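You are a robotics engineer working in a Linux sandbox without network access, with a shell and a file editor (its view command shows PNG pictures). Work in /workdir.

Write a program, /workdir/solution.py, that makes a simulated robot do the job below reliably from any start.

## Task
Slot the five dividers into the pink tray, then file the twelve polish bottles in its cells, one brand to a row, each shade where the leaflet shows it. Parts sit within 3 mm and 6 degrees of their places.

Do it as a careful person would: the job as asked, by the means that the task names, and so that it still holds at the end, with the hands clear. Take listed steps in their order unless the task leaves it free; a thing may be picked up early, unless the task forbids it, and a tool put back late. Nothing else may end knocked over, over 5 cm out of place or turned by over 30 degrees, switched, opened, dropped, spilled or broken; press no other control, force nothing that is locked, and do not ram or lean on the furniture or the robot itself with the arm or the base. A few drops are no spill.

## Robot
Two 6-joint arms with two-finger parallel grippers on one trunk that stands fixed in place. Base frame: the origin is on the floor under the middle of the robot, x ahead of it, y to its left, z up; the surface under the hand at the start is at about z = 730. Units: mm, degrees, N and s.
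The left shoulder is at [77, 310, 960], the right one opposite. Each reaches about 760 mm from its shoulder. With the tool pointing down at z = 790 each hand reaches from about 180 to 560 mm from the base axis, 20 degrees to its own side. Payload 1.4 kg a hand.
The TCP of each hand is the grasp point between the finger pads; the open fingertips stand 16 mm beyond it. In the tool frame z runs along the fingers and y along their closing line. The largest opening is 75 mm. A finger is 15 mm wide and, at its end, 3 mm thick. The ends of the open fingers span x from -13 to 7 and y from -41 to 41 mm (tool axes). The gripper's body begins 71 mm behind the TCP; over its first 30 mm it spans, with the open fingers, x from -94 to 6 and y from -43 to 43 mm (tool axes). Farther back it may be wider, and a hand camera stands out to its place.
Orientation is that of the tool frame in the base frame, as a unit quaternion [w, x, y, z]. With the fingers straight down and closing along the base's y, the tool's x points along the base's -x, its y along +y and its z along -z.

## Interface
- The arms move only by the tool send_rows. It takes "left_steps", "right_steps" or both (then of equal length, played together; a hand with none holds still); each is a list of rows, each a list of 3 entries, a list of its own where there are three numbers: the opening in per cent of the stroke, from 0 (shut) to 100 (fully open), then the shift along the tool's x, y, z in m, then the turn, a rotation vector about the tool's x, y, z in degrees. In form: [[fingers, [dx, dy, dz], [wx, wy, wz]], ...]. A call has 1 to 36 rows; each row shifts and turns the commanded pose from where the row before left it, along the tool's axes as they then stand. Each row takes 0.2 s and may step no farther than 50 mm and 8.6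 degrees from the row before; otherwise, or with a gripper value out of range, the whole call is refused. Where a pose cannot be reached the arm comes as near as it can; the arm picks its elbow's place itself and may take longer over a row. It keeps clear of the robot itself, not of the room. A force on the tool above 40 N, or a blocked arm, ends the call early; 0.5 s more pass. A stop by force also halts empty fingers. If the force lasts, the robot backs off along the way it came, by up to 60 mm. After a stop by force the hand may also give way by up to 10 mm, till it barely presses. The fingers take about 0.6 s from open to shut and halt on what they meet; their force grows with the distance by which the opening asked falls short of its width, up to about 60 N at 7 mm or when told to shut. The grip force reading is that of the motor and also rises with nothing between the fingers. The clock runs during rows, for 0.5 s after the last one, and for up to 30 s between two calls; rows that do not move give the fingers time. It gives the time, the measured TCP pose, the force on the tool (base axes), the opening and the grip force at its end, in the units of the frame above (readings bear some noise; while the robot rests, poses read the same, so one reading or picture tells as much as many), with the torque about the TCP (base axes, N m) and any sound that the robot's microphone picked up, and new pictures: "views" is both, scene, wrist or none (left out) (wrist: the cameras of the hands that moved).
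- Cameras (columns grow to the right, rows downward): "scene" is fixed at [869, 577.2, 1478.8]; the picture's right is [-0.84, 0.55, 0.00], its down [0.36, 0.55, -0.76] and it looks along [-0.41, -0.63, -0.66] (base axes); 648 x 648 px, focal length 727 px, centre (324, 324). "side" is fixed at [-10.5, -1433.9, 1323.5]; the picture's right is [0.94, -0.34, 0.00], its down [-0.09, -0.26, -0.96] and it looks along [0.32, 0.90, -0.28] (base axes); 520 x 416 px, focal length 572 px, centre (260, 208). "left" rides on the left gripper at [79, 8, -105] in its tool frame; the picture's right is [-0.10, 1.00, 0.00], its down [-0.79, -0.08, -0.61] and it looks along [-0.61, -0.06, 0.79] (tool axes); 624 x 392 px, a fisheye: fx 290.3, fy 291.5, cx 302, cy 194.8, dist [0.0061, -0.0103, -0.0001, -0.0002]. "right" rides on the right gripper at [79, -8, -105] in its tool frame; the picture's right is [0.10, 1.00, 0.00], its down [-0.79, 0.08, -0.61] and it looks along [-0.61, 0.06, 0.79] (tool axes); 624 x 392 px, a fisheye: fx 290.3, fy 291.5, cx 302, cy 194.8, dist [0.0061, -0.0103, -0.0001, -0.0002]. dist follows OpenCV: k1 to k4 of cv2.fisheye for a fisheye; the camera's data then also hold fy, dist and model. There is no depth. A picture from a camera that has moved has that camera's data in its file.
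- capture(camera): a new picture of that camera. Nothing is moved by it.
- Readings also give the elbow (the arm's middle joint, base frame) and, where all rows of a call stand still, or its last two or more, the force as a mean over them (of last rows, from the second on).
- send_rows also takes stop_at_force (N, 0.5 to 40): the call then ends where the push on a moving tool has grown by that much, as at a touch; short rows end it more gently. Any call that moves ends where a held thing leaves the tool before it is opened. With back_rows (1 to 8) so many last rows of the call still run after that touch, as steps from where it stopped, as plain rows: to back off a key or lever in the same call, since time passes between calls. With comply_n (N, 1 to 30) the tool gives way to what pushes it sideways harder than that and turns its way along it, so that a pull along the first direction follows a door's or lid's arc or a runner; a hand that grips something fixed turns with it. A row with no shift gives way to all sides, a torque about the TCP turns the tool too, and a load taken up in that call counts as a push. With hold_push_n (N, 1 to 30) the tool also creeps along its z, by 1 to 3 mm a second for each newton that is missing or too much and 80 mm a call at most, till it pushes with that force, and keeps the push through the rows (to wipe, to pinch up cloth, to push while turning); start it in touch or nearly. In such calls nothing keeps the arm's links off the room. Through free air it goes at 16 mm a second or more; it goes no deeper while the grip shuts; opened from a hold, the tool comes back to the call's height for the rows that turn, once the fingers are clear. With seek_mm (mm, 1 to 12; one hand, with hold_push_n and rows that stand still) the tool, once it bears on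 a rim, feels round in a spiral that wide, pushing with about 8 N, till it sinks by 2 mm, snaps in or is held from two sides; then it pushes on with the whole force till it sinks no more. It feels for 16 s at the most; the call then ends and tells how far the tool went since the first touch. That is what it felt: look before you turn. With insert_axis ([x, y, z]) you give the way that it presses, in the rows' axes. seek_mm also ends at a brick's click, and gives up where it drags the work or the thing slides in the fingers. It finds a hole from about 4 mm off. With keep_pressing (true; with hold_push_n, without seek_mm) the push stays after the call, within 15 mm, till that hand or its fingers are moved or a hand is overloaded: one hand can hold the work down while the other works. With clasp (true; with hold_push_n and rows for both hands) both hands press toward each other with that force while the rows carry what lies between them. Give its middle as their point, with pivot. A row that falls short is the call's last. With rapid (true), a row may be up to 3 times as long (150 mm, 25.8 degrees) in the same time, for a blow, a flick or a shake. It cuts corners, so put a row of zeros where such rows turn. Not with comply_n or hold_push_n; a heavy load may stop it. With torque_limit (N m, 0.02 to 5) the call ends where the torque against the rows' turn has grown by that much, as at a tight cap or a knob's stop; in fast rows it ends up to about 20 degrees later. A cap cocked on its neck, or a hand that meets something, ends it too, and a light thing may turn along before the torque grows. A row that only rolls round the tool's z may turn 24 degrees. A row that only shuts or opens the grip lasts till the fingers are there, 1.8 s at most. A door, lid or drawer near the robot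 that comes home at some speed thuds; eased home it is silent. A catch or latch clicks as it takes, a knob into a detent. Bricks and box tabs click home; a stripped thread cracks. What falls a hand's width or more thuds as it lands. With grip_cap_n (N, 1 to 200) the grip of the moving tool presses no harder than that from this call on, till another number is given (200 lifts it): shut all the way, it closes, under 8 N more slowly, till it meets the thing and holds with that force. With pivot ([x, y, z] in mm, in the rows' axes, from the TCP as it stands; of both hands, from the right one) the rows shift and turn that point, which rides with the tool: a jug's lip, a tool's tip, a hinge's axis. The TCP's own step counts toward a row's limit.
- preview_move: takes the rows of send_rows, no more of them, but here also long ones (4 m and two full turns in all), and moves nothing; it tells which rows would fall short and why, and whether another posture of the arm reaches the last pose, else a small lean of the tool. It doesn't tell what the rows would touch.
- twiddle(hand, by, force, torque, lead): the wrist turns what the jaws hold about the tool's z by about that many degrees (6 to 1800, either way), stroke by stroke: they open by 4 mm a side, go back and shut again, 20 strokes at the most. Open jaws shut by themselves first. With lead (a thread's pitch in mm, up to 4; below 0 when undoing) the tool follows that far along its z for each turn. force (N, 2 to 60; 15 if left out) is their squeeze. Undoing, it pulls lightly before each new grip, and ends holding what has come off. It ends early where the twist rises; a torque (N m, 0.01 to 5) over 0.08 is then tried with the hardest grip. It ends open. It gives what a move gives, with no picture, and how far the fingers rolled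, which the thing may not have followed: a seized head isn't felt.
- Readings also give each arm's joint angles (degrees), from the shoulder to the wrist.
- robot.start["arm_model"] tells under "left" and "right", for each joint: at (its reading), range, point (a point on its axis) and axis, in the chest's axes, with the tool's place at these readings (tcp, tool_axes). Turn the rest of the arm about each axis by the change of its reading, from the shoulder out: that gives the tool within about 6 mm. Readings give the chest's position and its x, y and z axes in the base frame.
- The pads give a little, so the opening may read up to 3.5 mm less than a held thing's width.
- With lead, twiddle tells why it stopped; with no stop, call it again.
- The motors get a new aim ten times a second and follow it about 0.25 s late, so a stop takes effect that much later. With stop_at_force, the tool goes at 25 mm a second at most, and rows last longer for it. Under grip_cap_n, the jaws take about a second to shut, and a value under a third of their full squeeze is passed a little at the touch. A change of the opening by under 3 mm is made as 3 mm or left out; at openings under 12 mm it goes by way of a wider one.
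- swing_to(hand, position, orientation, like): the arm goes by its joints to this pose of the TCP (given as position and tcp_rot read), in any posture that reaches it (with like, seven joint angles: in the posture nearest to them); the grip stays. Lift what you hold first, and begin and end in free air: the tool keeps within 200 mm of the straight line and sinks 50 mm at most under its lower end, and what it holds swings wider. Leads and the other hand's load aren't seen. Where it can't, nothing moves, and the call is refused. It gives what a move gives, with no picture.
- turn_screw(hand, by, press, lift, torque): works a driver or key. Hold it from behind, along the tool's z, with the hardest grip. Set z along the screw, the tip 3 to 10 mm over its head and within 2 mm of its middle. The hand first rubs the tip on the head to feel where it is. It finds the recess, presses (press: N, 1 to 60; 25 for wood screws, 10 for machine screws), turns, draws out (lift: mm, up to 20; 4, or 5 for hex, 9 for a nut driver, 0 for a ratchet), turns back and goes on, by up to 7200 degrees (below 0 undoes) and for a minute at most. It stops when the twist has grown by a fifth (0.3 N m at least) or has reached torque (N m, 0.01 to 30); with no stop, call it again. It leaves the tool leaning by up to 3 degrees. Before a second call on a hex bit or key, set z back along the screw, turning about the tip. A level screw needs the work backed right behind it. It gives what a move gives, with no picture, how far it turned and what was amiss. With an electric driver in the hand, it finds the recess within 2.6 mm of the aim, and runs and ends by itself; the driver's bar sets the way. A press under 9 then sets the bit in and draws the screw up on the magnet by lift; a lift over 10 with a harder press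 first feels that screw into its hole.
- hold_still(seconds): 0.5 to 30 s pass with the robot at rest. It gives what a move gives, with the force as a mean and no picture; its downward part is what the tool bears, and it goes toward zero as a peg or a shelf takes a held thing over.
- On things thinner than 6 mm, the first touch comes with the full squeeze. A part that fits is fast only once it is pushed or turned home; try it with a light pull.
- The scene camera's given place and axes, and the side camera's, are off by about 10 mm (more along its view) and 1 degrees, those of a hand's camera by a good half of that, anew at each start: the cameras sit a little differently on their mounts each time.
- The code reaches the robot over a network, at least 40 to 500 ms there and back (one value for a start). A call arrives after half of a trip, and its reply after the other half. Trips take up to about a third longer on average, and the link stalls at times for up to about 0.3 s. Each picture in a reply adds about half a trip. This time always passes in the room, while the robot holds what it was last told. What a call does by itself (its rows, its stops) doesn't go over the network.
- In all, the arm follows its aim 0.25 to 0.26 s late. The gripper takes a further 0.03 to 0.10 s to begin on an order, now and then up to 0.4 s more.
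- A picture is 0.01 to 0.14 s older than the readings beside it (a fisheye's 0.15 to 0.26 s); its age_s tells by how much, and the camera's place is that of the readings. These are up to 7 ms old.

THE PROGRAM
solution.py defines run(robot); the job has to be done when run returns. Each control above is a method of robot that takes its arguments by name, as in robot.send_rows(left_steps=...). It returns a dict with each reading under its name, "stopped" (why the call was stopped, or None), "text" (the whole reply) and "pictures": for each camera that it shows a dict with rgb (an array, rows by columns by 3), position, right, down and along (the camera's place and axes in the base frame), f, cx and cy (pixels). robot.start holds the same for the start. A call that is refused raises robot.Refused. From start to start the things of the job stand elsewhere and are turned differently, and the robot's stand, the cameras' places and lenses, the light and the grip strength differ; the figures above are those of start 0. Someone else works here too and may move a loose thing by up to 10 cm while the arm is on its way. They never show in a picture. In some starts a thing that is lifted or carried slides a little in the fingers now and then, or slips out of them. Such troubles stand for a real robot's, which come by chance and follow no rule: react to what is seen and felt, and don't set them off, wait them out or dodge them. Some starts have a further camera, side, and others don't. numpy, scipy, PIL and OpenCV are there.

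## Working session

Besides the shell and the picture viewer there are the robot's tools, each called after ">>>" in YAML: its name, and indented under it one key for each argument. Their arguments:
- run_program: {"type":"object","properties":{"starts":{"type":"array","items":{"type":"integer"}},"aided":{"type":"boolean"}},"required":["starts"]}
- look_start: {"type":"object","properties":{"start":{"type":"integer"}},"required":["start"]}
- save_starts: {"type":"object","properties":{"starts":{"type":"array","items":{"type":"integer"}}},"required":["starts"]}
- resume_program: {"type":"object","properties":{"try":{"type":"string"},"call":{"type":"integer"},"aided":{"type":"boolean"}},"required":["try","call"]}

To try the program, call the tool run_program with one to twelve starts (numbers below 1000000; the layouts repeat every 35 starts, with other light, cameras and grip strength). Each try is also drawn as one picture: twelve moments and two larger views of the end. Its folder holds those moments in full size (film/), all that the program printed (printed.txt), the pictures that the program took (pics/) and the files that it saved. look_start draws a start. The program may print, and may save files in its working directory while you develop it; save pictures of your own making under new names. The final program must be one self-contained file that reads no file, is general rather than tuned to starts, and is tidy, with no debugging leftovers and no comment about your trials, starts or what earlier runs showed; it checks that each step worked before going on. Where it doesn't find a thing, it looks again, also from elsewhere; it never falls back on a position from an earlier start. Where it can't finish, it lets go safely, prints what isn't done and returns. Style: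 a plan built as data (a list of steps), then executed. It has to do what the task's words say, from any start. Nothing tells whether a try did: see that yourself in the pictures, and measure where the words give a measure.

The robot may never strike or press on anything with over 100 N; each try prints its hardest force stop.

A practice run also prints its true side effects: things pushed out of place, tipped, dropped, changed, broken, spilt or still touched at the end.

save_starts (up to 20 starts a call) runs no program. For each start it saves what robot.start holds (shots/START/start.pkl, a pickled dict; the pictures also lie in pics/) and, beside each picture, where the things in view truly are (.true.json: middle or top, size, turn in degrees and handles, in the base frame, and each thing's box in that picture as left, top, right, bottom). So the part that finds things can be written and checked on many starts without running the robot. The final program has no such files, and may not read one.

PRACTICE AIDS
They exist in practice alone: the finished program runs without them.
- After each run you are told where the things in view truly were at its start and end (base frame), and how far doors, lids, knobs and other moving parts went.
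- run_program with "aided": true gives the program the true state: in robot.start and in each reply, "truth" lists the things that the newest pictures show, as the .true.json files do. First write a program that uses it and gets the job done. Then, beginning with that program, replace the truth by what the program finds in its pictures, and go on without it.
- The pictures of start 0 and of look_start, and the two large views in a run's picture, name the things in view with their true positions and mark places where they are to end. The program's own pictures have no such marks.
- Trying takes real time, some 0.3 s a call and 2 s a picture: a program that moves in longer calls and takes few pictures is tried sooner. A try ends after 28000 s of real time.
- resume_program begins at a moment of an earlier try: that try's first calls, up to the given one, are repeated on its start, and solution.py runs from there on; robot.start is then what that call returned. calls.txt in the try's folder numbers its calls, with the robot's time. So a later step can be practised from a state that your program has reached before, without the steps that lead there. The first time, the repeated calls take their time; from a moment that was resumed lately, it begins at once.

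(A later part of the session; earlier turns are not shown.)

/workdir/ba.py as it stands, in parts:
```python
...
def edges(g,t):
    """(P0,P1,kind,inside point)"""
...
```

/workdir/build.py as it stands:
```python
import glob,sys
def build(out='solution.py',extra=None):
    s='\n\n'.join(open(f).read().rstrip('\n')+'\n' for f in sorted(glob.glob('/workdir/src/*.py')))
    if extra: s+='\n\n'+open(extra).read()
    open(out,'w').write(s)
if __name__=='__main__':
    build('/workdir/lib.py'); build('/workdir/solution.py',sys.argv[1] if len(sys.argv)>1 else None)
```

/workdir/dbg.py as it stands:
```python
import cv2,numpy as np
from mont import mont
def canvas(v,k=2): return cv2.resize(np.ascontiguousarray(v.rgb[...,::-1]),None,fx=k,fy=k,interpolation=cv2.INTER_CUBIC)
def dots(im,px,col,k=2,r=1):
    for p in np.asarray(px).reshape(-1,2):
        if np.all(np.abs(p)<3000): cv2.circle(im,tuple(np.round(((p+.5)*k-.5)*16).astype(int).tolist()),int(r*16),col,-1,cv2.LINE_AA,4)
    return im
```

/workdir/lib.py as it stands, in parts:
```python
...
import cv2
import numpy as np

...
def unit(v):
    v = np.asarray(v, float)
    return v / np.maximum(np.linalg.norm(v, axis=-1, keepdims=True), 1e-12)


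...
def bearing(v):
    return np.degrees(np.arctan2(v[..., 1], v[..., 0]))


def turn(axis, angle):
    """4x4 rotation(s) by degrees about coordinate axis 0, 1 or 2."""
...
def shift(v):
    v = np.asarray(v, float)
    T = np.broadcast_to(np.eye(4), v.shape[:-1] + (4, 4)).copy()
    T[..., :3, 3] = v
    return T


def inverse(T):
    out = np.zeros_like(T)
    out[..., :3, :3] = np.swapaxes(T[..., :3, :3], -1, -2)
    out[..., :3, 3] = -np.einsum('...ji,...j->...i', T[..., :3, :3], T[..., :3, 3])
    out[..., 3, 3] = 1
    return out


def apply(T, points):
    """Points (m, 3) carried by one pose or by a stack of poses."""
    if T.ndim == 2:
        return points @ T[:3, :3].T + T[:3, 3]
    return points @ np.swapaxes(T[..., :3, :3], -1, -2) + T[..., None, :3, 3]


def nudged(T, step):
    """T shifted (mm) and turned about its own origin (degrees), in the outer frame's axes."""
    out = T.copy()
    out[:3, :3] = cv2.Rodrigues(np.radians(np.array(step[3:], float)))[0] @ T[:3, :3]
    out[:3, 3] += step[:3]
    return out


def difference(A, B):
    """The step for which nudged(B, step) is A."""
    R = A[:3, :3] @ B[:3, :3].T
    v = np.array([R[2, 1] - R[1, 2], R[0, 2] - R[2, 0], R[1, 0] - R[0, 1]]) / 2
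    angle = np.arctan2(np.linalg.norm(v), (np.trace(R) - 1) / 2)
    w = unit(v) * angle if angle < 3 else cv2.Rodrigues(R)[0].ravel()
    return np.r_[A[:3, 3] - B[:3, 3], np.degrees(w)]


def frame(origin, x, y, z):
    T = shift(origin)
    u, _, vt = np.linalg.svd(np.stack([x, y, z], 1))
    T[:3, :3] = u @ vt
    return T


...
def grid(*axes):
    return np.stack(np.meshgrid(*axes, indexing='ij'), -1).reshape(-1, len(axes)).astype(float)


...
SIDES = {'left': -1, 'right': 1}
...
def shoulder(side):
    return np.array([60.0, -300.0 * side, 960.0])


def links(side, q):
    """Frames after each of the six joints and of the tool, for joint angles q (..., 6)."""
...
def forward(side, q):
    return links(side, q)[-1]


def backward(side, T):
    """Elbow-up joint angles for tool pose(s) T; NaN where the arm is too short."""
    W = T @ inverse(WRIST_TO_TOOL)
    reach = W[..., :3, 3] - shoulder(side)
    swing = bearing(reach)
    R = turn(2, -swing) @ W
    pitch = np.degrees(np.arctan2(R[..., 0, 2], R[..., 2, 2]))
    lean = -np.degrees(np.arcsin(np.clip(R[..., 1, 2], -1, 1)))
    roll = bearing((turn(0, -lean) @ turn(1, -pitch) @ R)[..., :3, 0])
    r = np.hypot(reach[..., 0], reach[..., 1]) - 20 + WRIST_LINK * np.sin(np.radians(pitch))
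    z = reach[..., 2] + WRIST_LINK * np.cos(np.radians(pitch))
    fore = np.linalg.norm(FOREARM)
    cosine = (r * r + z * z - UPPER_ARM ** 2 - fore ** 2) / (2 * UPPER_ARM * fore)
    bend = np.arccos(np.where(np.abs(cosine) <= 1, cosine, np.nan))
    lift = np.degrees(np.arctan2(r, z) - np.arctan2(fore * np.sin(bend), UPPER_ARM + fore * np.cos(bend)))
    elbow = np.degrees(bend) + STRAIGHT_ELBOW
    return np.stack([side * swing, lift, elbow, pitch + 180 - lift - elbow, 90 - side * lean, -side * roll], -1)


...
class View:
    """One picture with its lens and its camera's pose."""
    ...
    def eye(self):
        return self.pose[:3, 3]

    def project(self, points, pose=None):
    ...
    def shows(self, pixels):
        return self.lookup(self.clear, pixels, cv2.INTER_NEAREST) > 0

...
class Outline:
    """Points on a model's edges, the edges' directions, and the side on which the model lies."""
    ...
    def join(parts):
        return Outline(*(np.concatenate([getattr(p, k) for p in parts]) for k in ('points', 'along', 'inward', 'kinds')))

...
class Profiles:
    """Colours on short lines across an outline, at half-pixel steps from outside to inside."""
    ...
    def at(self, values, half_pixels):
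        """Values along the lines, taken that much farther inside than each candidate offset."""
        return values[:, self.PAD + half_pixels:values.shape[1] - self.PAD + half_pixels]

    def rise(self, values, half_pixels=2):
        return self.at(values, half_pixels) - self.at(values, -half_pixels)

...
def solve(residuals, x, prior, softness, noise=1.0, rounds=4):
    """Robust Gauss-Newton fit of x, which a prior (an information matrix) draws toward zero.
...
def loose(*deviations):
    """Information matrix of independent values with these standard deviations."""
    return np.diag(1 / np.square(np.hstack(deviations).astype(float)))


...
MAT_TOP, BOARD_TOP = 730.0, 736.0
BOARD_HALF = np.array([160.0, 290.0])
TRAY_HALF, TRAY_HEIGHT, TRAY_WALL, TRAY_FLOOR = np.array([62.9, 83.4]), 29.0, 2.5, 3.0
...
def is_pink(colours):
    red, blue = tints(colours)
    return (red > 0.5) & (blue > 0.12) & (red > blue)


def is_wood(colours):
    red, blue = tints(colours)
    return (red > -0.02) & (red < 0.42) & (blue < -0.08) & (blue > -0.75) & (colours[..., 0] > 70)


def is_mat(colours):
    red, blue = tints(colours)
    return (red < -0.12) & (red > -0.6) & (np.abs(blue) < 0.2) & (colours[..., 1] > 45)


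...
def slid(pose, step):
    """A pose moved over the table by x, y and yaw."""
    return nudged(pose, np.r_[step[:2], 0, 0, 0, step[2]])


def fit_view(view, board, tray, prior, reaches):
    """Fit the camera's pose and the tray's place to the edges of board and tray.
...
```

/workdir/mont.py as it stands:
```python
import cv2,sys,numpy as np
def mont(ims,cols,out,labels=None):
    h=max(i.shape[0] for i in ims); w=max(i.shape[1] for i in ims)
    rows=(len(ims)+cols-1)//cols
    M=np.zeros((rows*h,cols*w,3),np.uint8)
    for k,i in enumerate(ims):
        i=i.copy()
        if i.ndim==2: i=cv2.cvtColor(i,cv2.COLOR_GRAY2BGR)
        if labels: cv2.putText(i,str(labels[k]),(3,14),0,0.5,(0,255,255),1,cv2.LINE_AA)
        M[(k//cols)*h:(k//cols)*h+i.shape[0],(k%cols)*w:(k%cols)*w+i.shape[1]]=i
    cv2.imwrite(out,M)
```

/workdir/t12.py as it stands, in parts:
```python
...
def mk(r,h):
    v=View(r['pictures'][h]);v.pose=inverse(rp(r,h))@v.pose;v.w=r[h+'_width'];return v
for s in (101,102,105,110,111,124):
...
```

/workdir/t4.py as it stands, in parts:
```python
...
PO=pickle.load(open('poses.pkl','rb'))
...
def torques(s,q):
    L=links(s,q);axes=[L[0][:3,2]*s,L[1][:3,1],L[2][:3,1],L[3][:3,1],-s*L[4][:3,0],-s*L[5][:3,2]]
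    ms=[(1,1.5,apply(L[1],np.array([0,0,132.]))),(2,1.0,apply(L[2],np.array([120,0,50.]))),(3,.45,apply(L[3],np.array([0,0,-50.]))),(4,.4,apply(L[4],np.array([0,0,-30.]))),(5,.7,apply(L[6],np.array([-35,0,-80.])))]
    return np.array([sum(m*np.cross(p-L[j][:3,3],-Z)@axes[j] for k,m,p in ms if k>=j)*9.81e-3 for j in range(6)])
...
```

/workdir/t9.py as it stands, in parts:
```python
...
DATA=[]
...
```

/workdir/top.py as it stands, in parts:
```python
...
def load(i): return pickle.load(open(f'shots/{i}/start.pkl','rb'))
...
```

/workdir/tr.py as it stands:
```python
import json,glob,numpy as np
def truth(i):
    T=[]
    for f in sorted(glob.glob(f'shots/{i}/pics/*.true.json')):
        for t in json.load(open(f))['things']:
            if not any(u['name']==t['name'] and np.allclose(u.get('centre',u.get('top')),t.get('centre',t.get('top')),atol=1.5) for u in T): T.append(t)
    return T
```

```bash
cd /workdir && cat > t14.py <<'E'
from t9 import *
A=[a for s in PO for a in PO[s]]
for j in range(6):
    B=[a for a in A if abs(a['qc'][j]-a['q0'][j])>4]
    sg=np.array([np.sign(a['qc'][j]-a['q0'][j]) for a in B]);tau=np.array([torques(SIDES[a['h']],a['q'])[j] for a in B]);y=np.array([a['qc'][j]-a['q'][j] for a in B])
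    v=np.array([abs(a['qc'][j]-a['q0'][j])/max(1,abs(a['qc']-a['q0']).max()/5+1) for a in B]);g=np.array([np.exp(-(a['q'][2]-25)/15) for a in B])
    for H,n in((np.c_[sg,sg*0+1],'s,1'),(np.c_[sg,sg*0+1,sg*v],'s,1,sv'),(np.c_[sg,sg*0+1,sg*abs(tau),tau],'s,1,s|t|,t'),(np.c_[sg,sg*0+1,sg*g,g],'s,1,sg,g')):
        c=np.linalg.lstsq(H,y,rcond=None)[0];print(j+1,len(B),n,c,(y-H@c).std().round(2))
    print('  tau',tau.min().round(1),tau.max().round(1),'per arm',np.array([np.mean([np.sign(a['qc'][j]-a['q0'][j])*(a['qc'][j]-a['q'][j]) for a in D if abs(a['qc'][j]-a['q0'][j])>4]) for D in DATA]))
E
python3 t14.py
```

```text
1 123 s,1 [ 0.19 -0.03] 0.15
1 123 s,1,sv [ 0.26 -0.02 -0.03] 0.14
1 123 s,1,s|t|,t [ 0.19 -0.03  0.    0.  ] 0.15
1 123 s,1,sg,g [ 0.18 -0.02  0.04 -0.05] 0.15
  tau 0.0 0.0 per arm [0.14 0.13 0.18 0.18 0.14 0.24 0.18 0.2  0.21 0.2  0.31 0.22]
2 151 s,1 [ 0.85 -0.1 ] 0.46
2 151 s,1,sv [ 0.81 -0.11  0.03] 0.46
2 151 s,1,s|t|,t [ 0.68  0.29  0.02 -0.04] 0.45
2 151 s,1,sg,g [ 0.95  0.03 -0.1  -0.54] 0.43
  tau 5.4 13.7 per arm [0.68 0.81 0.69 0.73 0.96 0.95 0.67 0.71 0.84 0.89 0.97 0.99]
3 167 s,1 [ 0.42 -0.07] 0.85
3 167 s,1,sv [ 0.41 -0.07  0.01] 0.85
3 167 s,1,s|t|,t [ 1.14  0.99 -0.14 -0.2 ] 0.85
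3 167 s,1,sg,g [ 0.69 -0.22 -1.08  0.13] 0.8
  tau 4.5 6.1 per arm [0.21 0.2  0.43 0.47 0.81 0.42 0.33 0.23 0.45 0.36 0.69 0.52]
4 152 s,1 [0.59 0.01] 0.46
4 152 s,1,sv [0.43 0.03 0.09] 0.45
4 152 s,1,s|t|,t [ 0.59  0.01 -0.   -0.01] 0.46
4 152 s,1,sg,g [ 0.66  0.11 -0.24 -0.33] 0.45
  tau -0.1 1.1 per arm [0.57 0.68 0.8  0.43 0.45 0.3  0.72 0.48 0.57 0.55 0.59 0.85]
5 144 s,1 [ 0.53 -0.01] 0.15
5 144 s,1,sv [ 0.52 -0.01  0.01] 0.15
5 144 s,1,s|t|,t [ 0.54 -0.01 -0.87 -0.75] 0.15
5 144 s,1,sg,g [ 0.52 -0.01  0.04 -0.  ] 0.15
  tau -0.2 0.2 per arm [0.54 0.49 0.6  0.49 0.49 0.56 0.71 0.49 0.47 0.42 0.52 0.6 ]
6 190 s,1 [ 0.42 -0.01] 0.17
6 190 s,1,sv [ 0.28 -0.01  0.03] 0.17
6 190 s,1,s|t|,t [ 0.42 -0.01 14.98 51.87] 0.17
6 190 s,1,sg,g [ 0.4  -0.02  0.05  0.03] 0.17
  tau -0.0 0.0 per arm [0.32 0.35 0.46 0.43 0.44 0.46 0.3  0.43 0.4  0.48 0.46 0.45]
```

```bash
cd /workdir && python3 - <<'E'
s=open('src/a_geometry.py').read()
a=s.index('def nudged');b=s.index('def difference')
s=s[:a]+'''def cross_matrix(v):
    return np.cross(np.eye(3), np.asarray(v, float)[..., None, :])


def nudged(T, step):
    """T shifted (mm) and turned about its own origin (degrees), in the outer frame's axes."""
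    step = np.asarray(step, float)
    angle = np.radians(np.linalg.norm(step[..., 3:], axis=-1))[..., None, None]
    K = cross_matrix(unit(step[..., 3:]))
    out = shift(T[..., :3, 3] + step[..., :3])
    out[..., :3, :3] = (np.eye(3) + np.sin(angle) * K + (1 - np.cos(angle)) * K @ K) @ T[..., :3, :3]
    return out


def lever(offset):
    """Matrix that tells a step of a rigid body as the step of its point at this offset."""
    L = np.broadcast_to(np.eye(6), offset.shape[:-1] + (6, 6)).copy()
    L[..., :3, 3:] = -np.radians(cross_matrix(offset))
    return L


'''+s[b:]
s=s.replace('''    """Elbow-up joint angles for tool pose(s) T; NaN where the arm is too short."""''','''    """Elbow-up joint angles for tool pose(s) T; the elbow is straight where the arm is too short."""''')
s=s.replace("np.arccos(np.where(np.abs(cosine) <= 1, cosine, np.nan))","np.arccos(np.clip(cosine, -1, 1))")
s=s.replace('''def backward(side, T):''','''def jacobian(side, q):
    """The tool's step for one degree of each joint, (..., 6, 6)."""
    *frames, tool = links(side, q)
    axes = [sign * T[..., :3, axis] for T, axis, sign in zip(frames, (2, 1, 1, 1, 0, 2), (side, 1, 1, 1, -side, -side))]
    return np.stack([np.concatenate([np.radians(np.cross(axis, tool[..., :3, 3] - T[..., :3, 3])), axis], -1)
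                     for T, axis in zip(frames, axes)], -1)


def backward(side, T):''')
open('src/a_geometry.py','w').write(s)
E
cat > src/d_hand.py <<'E'
# -------------------------------------------------------------------- hand

STROKE = 75.0
FINGER_OUTER = np.array([[6, 2.75, 16], [6.4, 7.3, -11.4], [7.6, 13.3, -29], [7.8, 19.7, -45]])
FINGER_INNER = np.array([[-5.5, 0, 16], [-25.1, 0.4, -7], [-45.8, 1.9, -30]])


def on_finger(points, finger, width):
    """Points given from a finger's pad outward, in the tool frame."""
    return np.asarray(points, float) * [1, finger, 1] + finger * width / 2 * Y


def finger_outline(width):
    lines = []
    for finger in (-1, 1):
        for edge, inward in ((FINGER_OUTER, -finger * Y), (FINGER_INNER, finger * Y)):
            points = on_finger(edge, finger, width)
            lines += [Outline.line(a, b, inward, 'finger', 2, 1.5) for a, b in zip(points, points[1:])]
        lines.append(Outline.line(*on_finger([[6, 0, 16], FINGER_OUTER[0]], finger, width), -Z, 'finger', 1, 1.3))
    return Outline.join(lines)


def fit_mount(views, nominal):
    """The camera's pose in the tool frame, from the edges of the open fingers in its pictures."""
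    outline, x = finger_outline(STROKE), np.zeros(6)
    for reach in (24, 16, 10, 6, 3, 2):
        matches = []
        for view in views:
            view.pose = nominal @ nudged(np.eye(4), x)
            lines = Profiles(view, outline, reach)
            light = lines.colours.max(-1)
            found, pixels = lines.best(-lines.rise(light) * (lines.at(light, 6) < 80) * (lines.at(light, -6) > 90), 25)
            matches.append((view, outline.points[found], pixels[found], lines.normals[found]))

        def residuals(x):
            mount = nominal @ nudged(np.eye(4), x)
            return np.concatenate([((view.project(points, mount) - pixels) * normals).sum(1)
                                   for view, points, pixels, normals in matches])

        x = solve(residuals, x, loose(4, 4, 8, 0.4, 0.4, 0.4), max(0.4, reach / 6))[0]
    return nominal @ nudged(np.eye(4), x)


def hide_hand(view, tool, width):
    """Mark the part of a wrist picture that the fingers and the gripper's body cover."""
    pieces = [grid([-94, 10], np.linspace(-46, 46, 5), [-52, -100])]
    for finger in (-1, 1):
        tip = [[6, 0, 16], [-6, 0, 16], [6, 3, 16], [6.5, 7.5, -11], [6.5, 0, -11], [-29, 0, -11]]
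        root = tip[3:] + [[8, 20, -45], [8, 25, -56], [8, 25, -72], [-30, 25, -72], [8, 0, -72], [-90, 0, -55]]
        pieces += [on_finger(tip, finger, width), on_finger(root, finger, width)]
    covered = np.zeros_like(view.clear)
    for piece in pieces:
        cv2.fillConvexPoly(covered, cv2.convexHull(view.project(apply(tool, piece)).round().astype(np.int32)), 1)
    view.clear[cv2.dilate(covered, np.ones((3, 3), np.uint8)) > 0] = 0
E
cat > src/e_arm.py <<'E'
# --------------------------------------------------------------------- arm

FRICTION_LAG = np.array([0.27, 1.05, 0.95, 0.65, 0.53, 0.42])
GEAR_PLAY = np.array([0.14, 0.04, 0.0, 0.04, 0.09, 0.04])


class Errors:
    """Gaussian-process model of how far the hand truly is from where its motors say."""
    SPREAD = np.r_[12, 12, 8, 0.5, 0.5, [2.0] * 6, [1.0] * 3]
    LOCAL = ((35.0, 1.0, 0.12), (8.0, 0.7, 0.07))
    MEMORY = 70

    def __init__(self, side):
        self.side = side
        self.records = []
        self.joints, self.weights, self.precision = np.zeros((0, 6)), np.zeros(0), np.zeros((0, 0))

    def features(self, q):
        tool = forward(self.side, q)
        stand = lever(tool[..., :3, 3] - shoulder(self.side))[..., :5]
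        hand = np.concatenate([tool[..., :3, :3], 0 * tool[..., :3, :3]], -2)
        return np.concatenate([stand, jacobian(self.side, q), hand], -1) * self.SPREAD

    def covariance(self, a, b):
        Fa, Fb = (self.features(q).reshape(-1, len(self.SPREAD)) for q in (a, b))
        apart = np.square(a[:, None] - b).sum(-1)
        return Fa @ Fb.T + sum(np.kron(np.exp(-apart / (2 * span ** 2)), np.diag(np.repeat([mm, degrees], 3) ** 2))
                               for span, mm, degrees in self.LOCAL)

    def learn(self, q, offset, doubt):
        self.records.append((q, offset, doubt))
        if len(self.records) > self.MEMORY:
            del self.records[self.MEMORY // 4]
        joints, offsets, doubts = zip(*self.records)
        self.joints = np.array(joints)
        self.precision = np.linalg.inv(self.covariance(self.joints, self.joints) + block_diag(*doubts))
        self.weights = self.precision @ np.concatenate(offsets)

    def offset(self, q):
        rows, weights = q.reshape(-1, 6), self.weights.reshape(-1, 6)
        out = self.features(rows) @ np.einsum('nij,ni->j', self.features(self.joints), weights)
        apart = np.square(rows[:, None] - self.joints).sum(-1)
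        for span, mm, degrees in self.LOCAL:
            out += np.exp(-apart / (2 * span ** 2)) @ weights * np.repeat([mm, degrees], 3) ** 2
        return out.reshape(q.shape)

    def doubt(self, q):
        shared = self.covariance(q[None], self.joints)
        return self.covariance(q[None], q[None]) - shared @ self.precision @ shared.T


class Arm:
    """One arm: its readings, what it was last told, and where its hand truly is."""

    def __init__(self, robot, name):
        self.robot, self.name, self.side = robot, name, SIDES[name]
        self.errors = Errors(self.side)
        self.q = np.zeros(6)
        self.read(robot.start)
        self.told, self.link = self.q.copy(), self.q.copy()
        self.opening = STROKE
        self.mount = inverse(forward(self.side, self.q)) @ View(robot.start['pictures'][name]).pose

    def read(self, reply):
        q = np.array(reply[f'{self.name}_joint angles'], float)[[0, 1, 3, 4, 5, 6]]
        miss = np.array(reply[f'{self.name}_position']) - forward(self.side, q)[:3, 3]
        J = jacobian(self.side, q)[:3]
        self.q = q + J.T @ np.linalg.solve(J @ J.T + 8 * np.eye(3), miss)
        self.width = reply[f'{self.name}_width']

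    def pose_at(self, q):
        return nudged(forward(self.side, q), self.errors.offset(q))

    @property
    def pose(self):
        return self.pose_at(self.link)

    def joints_for(self, T):
        q = backward(self.side, T)
        for _ in range(3):
            q = backward(self.side, nudged(T, -self.errors.offset(q)))
        return q

    def send(self, commands, opening=None, **options):
        """Play joint commands, one to a row, and read where the arm got to."""
        self.opening = self.opening if opening is None else float(np.clip(opening, 0, STROKE))
        rows, last = [], forward(self.side, self.told)
        for pose in forward(self.side, np.array(commands)):
            whole = difference(pose, last)
            parts = int(max(np.linalg.norm(whole[:3]) / 49, np.linalg.norm(whole[3:]) / 8.5)) + 1
            for _ in range(parts):
                step = (whole / parts).reshape(2, 3) @ last[:3, :3]
                rows.append([100 * self.opening / STROKE, (step[0] / 1000).tolist(), step[1].tolist()])
                last = nudged(last, whole / parts)
        for first in range(0, len(rows), 36):
            reply = self.robot.send_rows(**{f'{self.name}_steps': rows[first:first + 36]}, **options)
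            if reply['stopped']:
                break
        self.read(reply)
        self.link = np.clip(self.link, self.q - GEAR_PLAY, self.q + GEAR_PLAY)
        self.told = self.q.copy() if reply['stopped'] else np.array(commands[-1])
        return reply

    def follow(self, path, opening=None, **options):
        """Pass along a path of joint angles, leading each moving joint by what its friction holds back."""
        path = np.array(path)
        still = np.abs(path - self.link).max(0) < 0.05 + 0.1 * FRICTION_LAG
        link, way, commands = self.link, np.zeros(6), []
        for q in path:
            way = np.where(np.abs(q - link) > 0.02, np.sign(q - link), way)
            link = np.where(np.abs(q - link) > 0.02, q, link)
            commands.append(np.where(still, self.q, q + way * (FRICTION_LAG + GEAR_PLAY)))
        return self.send(commands + commands[-1:], opening, **options)

    def line(self, goal, pace=25.0):
        """Joint path that takes the hand straight to a pose, slowing toward both ends."""
        start = self.pose
        step = difference(goal, start)
        rows = int(1.5 * max(np.linalg.norm(step[:3]), 5 * np.linalg.norm(step[3:])) / pace) + 3
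        return self.joints_for(nudged(start, eased(rows)[:, None] * step))

    def swing(self, q):
        """Joint path that goes by the joints to these angles."""
        step = difference(forward(self.side, q), forward(self.side, self.q))
        rows = int(1.5 * max(np.linalg.norm(step[:3]) / 45, np.linalg.norm(step[3:]) / 8, np.abs(q - self.q).max() / 12)) + 3
        return self.link + eased(rows)[:, None] * (q - self.link)


def eased(rows):
    t = np.arange(1, rows + 1) / rows
    return t * t * (3 - 2 * t)
E
cat > src/f_table.py <<'E'
# ------------------------------------------------------ looking at the table


def find_rectangle(views, around, span, half, inside, outside):
    """Pose of the rectangle, near a pose and at its height, that has one colour within it and another round it."""
    cell, band = 4.0, 20.0
    steps = np.arange(-span, span + 1, cell)
    points = grid(steps, steps, [0])
    sizes = [tuple(2 * np.round((half[::-1] + margin) / cell).astype(int) + 1) for margin in (0, band)]
    best = (-np.inf, around)
    for yaw in np.arange(-30, 31, 3):
        plane = around @ turn(2, yaw)
        votes = np.zeros((len(steps), len(steps)), np.float32)
        for view in views:
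            pixels = view.project(apply(plane, points))
            colours, shown = view.colours(pixels), view.shows(pixels)
            votes += ((1.0 * inside(colours) - outside(colours)) * shown).reshape(votes.shape)
        within, widened = (cv2.boxFilter(votes, -1, size, normalize=False, borderType=cv2.BORDER_CONSTANT) for size in sizes)
        score = (2 * within - widened).ravel()
        if score.max() > best[0]:
            best = (score.max(), plane @ shift(points[score.argmax()]))
    return best[1]


class Table:
    """Where the board and the tray are. Every picture is placed by their edges."""
    TRAY_DOUBT = loose(3, 3, 1.5)

    def __init__(self, robot):
        self.robot = robot
        self.board = self.tray = None

    def locate(self):
        view = View(self.robot.capture(camera='scene')['pictures']['scene'])
        self.board = find_rectangle([view], shift([450, 0, BOARD_TOP]), 600, BOARD_HALF, is_wood, is_mat)
        self.find_tray([view])
        self.place(view, np.diag([20.0, 20, 10, 2, 2, 2]) ** 2)
        return view

    def find_tray(self, views):
        middle = self.board @ shift(TRAY_HEIGHT / 2 * Z)
        self.tray = find_rectangle(views, middle, 320, TRAY_HALF + 3, is_pink, is_wood) @ shift(-TRAY_HEIGHT / 2 * Z)

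    def place(self, view, doubt):
        """Correct a view's pose and the tray's. Returns the information gained on the view's pose."""
        prior = block_diag(np.linalg.inv(doubt), self.TRAY_DOUBT)
        spread = np.sqrt(np.diag(doubt))
        widest = np.clip(4 * spread[:3].max() + 15 * spread[3:].max(), 12, 50)
        x, gained, counts = fit_view(view, self.board, self.tray, prior, np.r_[np.geomspace(widest, 2, 7), 2])
        view.pose, view.counts = nudged(view.pose, x[:6]), counts
        view.tray = slid(self.tray, x[6:])
        if counts[1] > 100:
            self.tray = view.tray
        shared = gained[:6, 6:]
        return gained[:6, :6] - shared @ np.linalg.solve(gained[6:, 6:] + self.TRAY_DOUBT, shared.T)

    def look(self, arm):
        """A picture of an arm's camera, which also teaches that arm where its hand is."""
        view = View(self.robot.capture(camera=arm.name)['pictures'][arm.name])
        guess = arm.pose
        view.pose = guess @ arm.mount
        hide_hand(view, guess, arm.width)
        to_eye = lever(view.eye - guess[:3, 3])
        doubt = 4 * arm.errors.doubt(arm.link) + np.diag([1, 1, 1, 0.2, 0.2, 0.2]) ** 2
        gained = self.place(view, to_eye @ doubt @ to_eye.T)
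        view.tool = view.pose @ inverse(arm.mount)
        if sum(view.counts) > 120:
            noise = np.linalg.inv(to_eye.T @ gained @ to_eye + 1e-4 * np.eye(6)) + np.diag([0.2] * 3 + [0.04] * 3) ** 2
            arm.errors.learn(arm.link, difference(view.tool, forward(arm.side, arm.link)), 2 * noise)
        return view
E
sed -i 's/^import numpy as np$/import numpy as np\nfrom scipy.linalg import block_diag/' src/a_geometry.py
python3 build.py && cat > t15.py <<'E'
import pickle,time
from lib import *
from tr import truth
np.set_printoptions(precision=1,suppress=True,linewidth=220)
q=np.array([20,40,60,50,80,30.])
for s in (1,-1):
    T=forward(s,q);J=np.stack([difference(forward(s,q+d),T)/.001 for d in .001*np.eye(6)],1);print(abs(J-jacobian(s,q)).max())
st=np.array([1,2,3,4,5,6.]);print(difference(nudged(T,st),T), lever(np.array([10,20,30.]))@(st*.01)*100, difference(shift(T[:3,3])@nudged(np.eye(4),st*.01)@shift([10,20,30]),shift(T[:3,3]+[10,20,30]))*100)
class R:
    def __init__(s,i): s.start=pickle.load(open(f'shots/{i}/start.pkl','rb'))
    def capture(s,camera): return s.start
for i in range(40):
    t0=time.time();r=R(i);tb=Table(r);v=tb.locate();o=np.array(min(t['centre'] for t in truth(i) if t['name']=='long divider'))
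    out=[i,tb.board[:2,3]-o[:2]-[125,-85],bearing(tb.board[:3,0]).round(),(inverse(tb.board)@tb.tray)[:2,3],*map(int,v.counts)]
    for h in SIDES:
        a=Arm(r,h);a.mount=fit_mount([View(r.start['pictures'][h])],a.mount);v=tb.look(a);out+=['|',*map(int,v.counts),a.errors.offset(a.q)]
    print(*out,round(time.time()-t0,1))
E
python3 t15.py
```

```text
7.25594979638089e-05
7.25594979638089e-05
[1. 2. 3. 4. 5. 6.] [1.5 1.  3.5 4.  5.  6. ] [1.5 1.  3.5 4.  5.  6. ]
0 [31. 15.] 0.0 [60.6  0.6] 244 388 | 138 267 [30.8 12.1  4.9 -2.3  0.3  1. ] | 201 261 [29.6 17.1  1.5  1.1 -1.8 -3.2] 0.5
1 [-1. -9.] 0.0 [60.2  0.6] 240 332 | 148 290 [-0.4 -8.   1.  -0.1 -0.9  2.4] | 215 178 [-1.4 -5.4  1.5 -0.2 -4.  -2.2] 0.5
2 [-3.  1.] 0.0 [60.8  0.2] 267 394 | 143 246 [-4.2 -0.1  3.7  1.5 -0.7  3.3] | 215 291 [-2.8  2.3 -0.8 -1.9 -2.3 -3.4] 0.5
3 [-19.   7.] 0.0 [61.  -0.4] 251 364 | 227 261 [-15.8  14.8  -0.6   2.2   1.6   1.8] | 137 307 [-18.6   5.6   0.7  -1.7  -0.3   1.2] 0.5
4 [-1. -3.] 0.0 [59.9 -0.6] 226 380 | 209 220 [-2.7 -7.8 -0.7  0.4 -2.8  4. ] | 218 284 [-1.2 -2.6  2.  -1.4 -2.   2.3] 0.5
5 [  9. -11.] 0.0 [60.3 -1.2] 231 248 | 205 222 [ 9.8 -8.6  0.1  1.3 -0.6  0.8] | 237 163 [  8.9 -11.7   1.6  -1.8  -1.3   2.1] 0.5
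6 [5. 5.] 0.0 [60.1 -0.2] 258 340 | 172 136 [ 1.1  5.3  4.9 -0.3  0.7 -2. ] | 156 320 [ 4.2  5.9  1.1  1.3 -0.8 -3.5] 0.5
7 [-13. -19.] 0.0 [60.   0.4] 285 322 | 146 232 [-11.6 -20.9  -3.5  -0.3   0.6   1.8] | 121 301 [-12.2 -15.8  -0.9   1.5   1.3   1.7] 0.5
8 [15.  3.] 0.0 [60.4  0.3] 288 389 | 240 278 [14.2  2.8  1.   0.8 -1.2  3.5] | 150 299 [15.   3.   0.5 -0.7 -1.4 -1.1] 0.5
9 [ 23.9 -17.3] -3.0 [61.   0.4] 263 367 | 233 266 [ 28.8 -11.9   0.9   2.3  -3.4  -2.6] | 166 282 [ 14.4 -18.2   1.2  -2.4   1.1  -3.8] 0.5
10 [ 3. -5.] 0.0 [59.6 -0.5] 269 351 | 159 130 [ 0.8 -5.2  2.2 -1.8  0.6  0.7] | 122 327 [ 1.4 -2.1  0.3 -1.   1.8 -0.8] 0.5
11 [31. -7.] 0.0 [60.3  0.3] 255 305 | 249 260 [29.3 -5.5  1.8 -0.7  0.8  2.5] | 186 209 [ 33.4 -18.1   0.2  -2.2   3.7  -0.7] 0.5
12 [-13.  27.] 0.0 [60.4  0.3] 278 383 | 147 244 [-9.8 27.5 -3.2  2.2 -0.5  1.1] | 211 203 [-13.7  28.2   1.3   0.1  -1.9  -1. ] 0.5
13 [23. 15.] 0.0 [68.  4.] 238 85 | 137 257 [23.7 18.7  2.2 -0.   0.2 -0.4] | 175 203 [20.8 15.9  1.4  2.   0.2 -2.6] 0.5
14 [13.  5.] 0.0 [60.   0.7] 247 331 | 193 205 [10.6 -2.   0.3  0.3 -3.4  0.4] | 225 169 [12.   3.4  0.7 -2.  -0.9 -0.4] 0.5
15 [-1. -9.] 0.0 [60.6 -0.6] 246 396 | 186 237 [-1.3 -8.6  2.4  0.2 -0.9 -1.4] | 168 318 [-0.3 -7.3 -0.6  1.9  1.3  0.7] 0.5
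16 [  3. -13.] 0.0 [59.9  0.5] 241 341 | 230 242 [ 5.8 -2.6  0.7  3.3  3.  -0.8] | 230 211 [  5.  -25.1  -0.9  -3.3   2.8   0.5] 0.5
17 [17.  5.] 0.0 [60.8  0.2] 205 391 | 175 260 [21.6 15.9 -1.9  3.1  2.4 -3.8] | 197 309 [15.9  4.2  1.1 -0.8 -0.6  0.8] 0.5
18 [-11.  -7.] 0.0 [60.8 -0.1] 250 397 | 205 248 [-12.1  -9.1   1.7  -3.   -1.7   1.5] | 144 304 [-9.5 -6.4  1.3  2.2 -0.6 -2.9] 0.6
19 [ 1. -1.] 0.0 [59.9  0.5] 261 344 | 197 337 [-2.8 -6.   1.4 -2.2 -3.  -1.8] | 216 308 [-0.8  3.   1.1  0.8 -2.8 -0.2] 0.6
20 [11. 21.] 0.0 [60.7  0.4] 260 390 | 193 276 [10.2 19.7  1.   0.6 -1.4  3. ] | 217 295 [12.  18.7  0.9 -1.1  0.6 -2.5] 0.5
21 [-13. -13.] 0.0 [60.   0.8] 230 306 | 138 293 [-16.6  -4.8   4.5   0.7  -1.8  -1.2] | 133 291 [-18.7 -30.5   3.7  -4.4  -5.3   0.3] 0.5
22 [11.  1.] 0.0 [60.2 -0.4] 278 392 | 234 288 [13.6 10.9  1.4  3.4  1.9  3.7] | 124 233 [ 10.5 -13.5   4.2  -3.5  -2.8  -1.7] 0.5
23 [ 370.5 -531.7] -12.0 [-236. -116.] 0 11 | 2 125 [-47.8 -51.6 -76.7 -21.4  13.4   5.6] | 8 0 [0. 0. 0. 0. 0. 0.] 0.5
24 [-3.  1.] 0.0 [60.6 -0.4] 257 390 | 187 211 [-3.1  3.   0.7  0.   0.2  1.7] | 128 304 [-0.9  3.7 -2.2  2.8 -0.   1. ] 0.5
25 [-25.  19.] 0.0 [61.1 28.3] 170 228 | 173 269 [-24.8  23.9   1.9   0.3   2.   -2.7] | 195 257 [-28.7  26.2   1.3   2.6  -1.    1.4] 0.5
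26 [-11. -37.] 0.0 [60.6  0.1] 263 377 | 178 293 [-14.1 -43.5   1.3  -2.1  -3.5  -2.3] | 156 333 [-10.2 -38.6   1.5  -0.4   0.7   2.3] 0.5
27 [-17. -15.] 0.0 [60.6 -0.3] 270 396 | 187 208 [-18.9 -19.4   1.    0.2  -2.9  -0.3] | 198 217 [-16.8 -14.9   2.5   0.2   0.7  -2.7] 0.5
28 [-21. -23.] 0.0 [60.2 -0.6] 213 304 | 171 326 [-23.8 -15.4   5.8  -0.1  -3.1  -3.5] | 185 212 [-22.8 -21.8   2.5   0.6   0.3  -3.1] 0.5
29 [-7. -7.] 0.0 [60.4 -0.1] 273 387 | 190 248 [-6.9 -4.6  1.1  1.4  0.3  1.9] | 227 163 [-6.6 -7.1  0.4 -0.8 -0.5  0.1] 0.5
30 [ -1. -23.] 0.0 [60.9  0.2] 250 396 | 172 315 [  6.3 -29.1  -4.9  -2.6  -0.3   4. ] | 150 119 [ -0.6 -28.7   1.8  -2.5   2.8   3.1] 0.5
31 [-1.  1.] 0.0 [60.3 -0.2] 253 336 | 187 218 [-3.1  3.8  2.8 -1.7 -2.8 -2. ] | 164 230 [ 1.1  7.  -3.4  2.8  0.2  0.6] 0.5
32 [  1. -13.] 0.0 [60.   0.6] 248 338 | 182 214 [ 6.2 -4.6 -0.8  4.7 -1.4 -1.1] | 202 187 [ -0.6 -14.2   2.2   1.2   0.8   3.9] 0.5
33 [ -1. -19.] 0.0 [60.9  0.2] 226 398 | 231 252 [ -6.  -21.2   1.5  -1.7   0.5   5. ] | 175 272 [ -1.6 -16.5   0.3   0.5   1.5   2. ] 0.5
34 [-19.   5.] 0.0 [60.4 -0.5] 277 344 | 225 212 [-17.4  15.2   0.8   1.4   4.   -1.9] | 218 249 [-20.6   7.9   1.4   0.2  -1.9  -0.6] 0.5
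35 [23.  7.] 0.0 [60.2  0.7] 255 340 | 152 297 [27.6  1.5 -5.3 -2.5  0.6  0.6] | 201 259 [21.4  9.4  1.6  1.1 -1.5 -3.1] 0.5
36 [-13.   3.] 0.0 [59.8  0.6] 237 326 | 160 324 [ -7.5   1.9 -10.1  -0.1  -1.2   1.6] | 229 254 [-13.7   6.9   1.7  -0.2  -4.3  -2.3] 0.5
37 [-15.   1.] 0.0 [60.3 -0.5] 247 370 | 185 274 [-15.9   2.3   2.4   1.   -0.9   2.9] | 187 294 [-14.6   1.8  -2.1  -1.7  -2.4  -3.2] 0.5
38 [13. -5.] 0.0 [60.8  1. ] 253 347 | 220 269 [16.2  2.9 -0.9  2.1  1.3  1.9] | 179 304 [12.6 -5.5  1.4 -1.4 -0.3  1.2] 0.5
39 [ 7. 37.] 0.0 [60.  -0.4] 242 306 | 214 244 [ 5.3 31.7 -0.5  0.1 -2.5  3.6] | 205 282 [ 6.4 36.8  1.6 -1.3 -1.9  2.4] 0.5
```

```bash
cd /workdir && cat > t16.py <<'E'
import pickle,sys
from lib import *
from dbg import *
ims=[];ms=[]
for i in map(int,sys.argv[1:]):
    v=View(pickle.load(open(f'shots/{i}/start.pkl','rb'))['pictures']['scene']);c=v.rgb
    ims.append(c[...,::-1]);m=np.zeros_like(c);m[is_wood(c)]=(0,200,255);m[is_mat(c)]=(255,200,0);m[is_pink(c)]=(200,0,255);ms.append(m)
mont(ims+ms,len(ims),'v/a.png')
E
python3 t16.py 23 25 13
```

```text
(no output)
```

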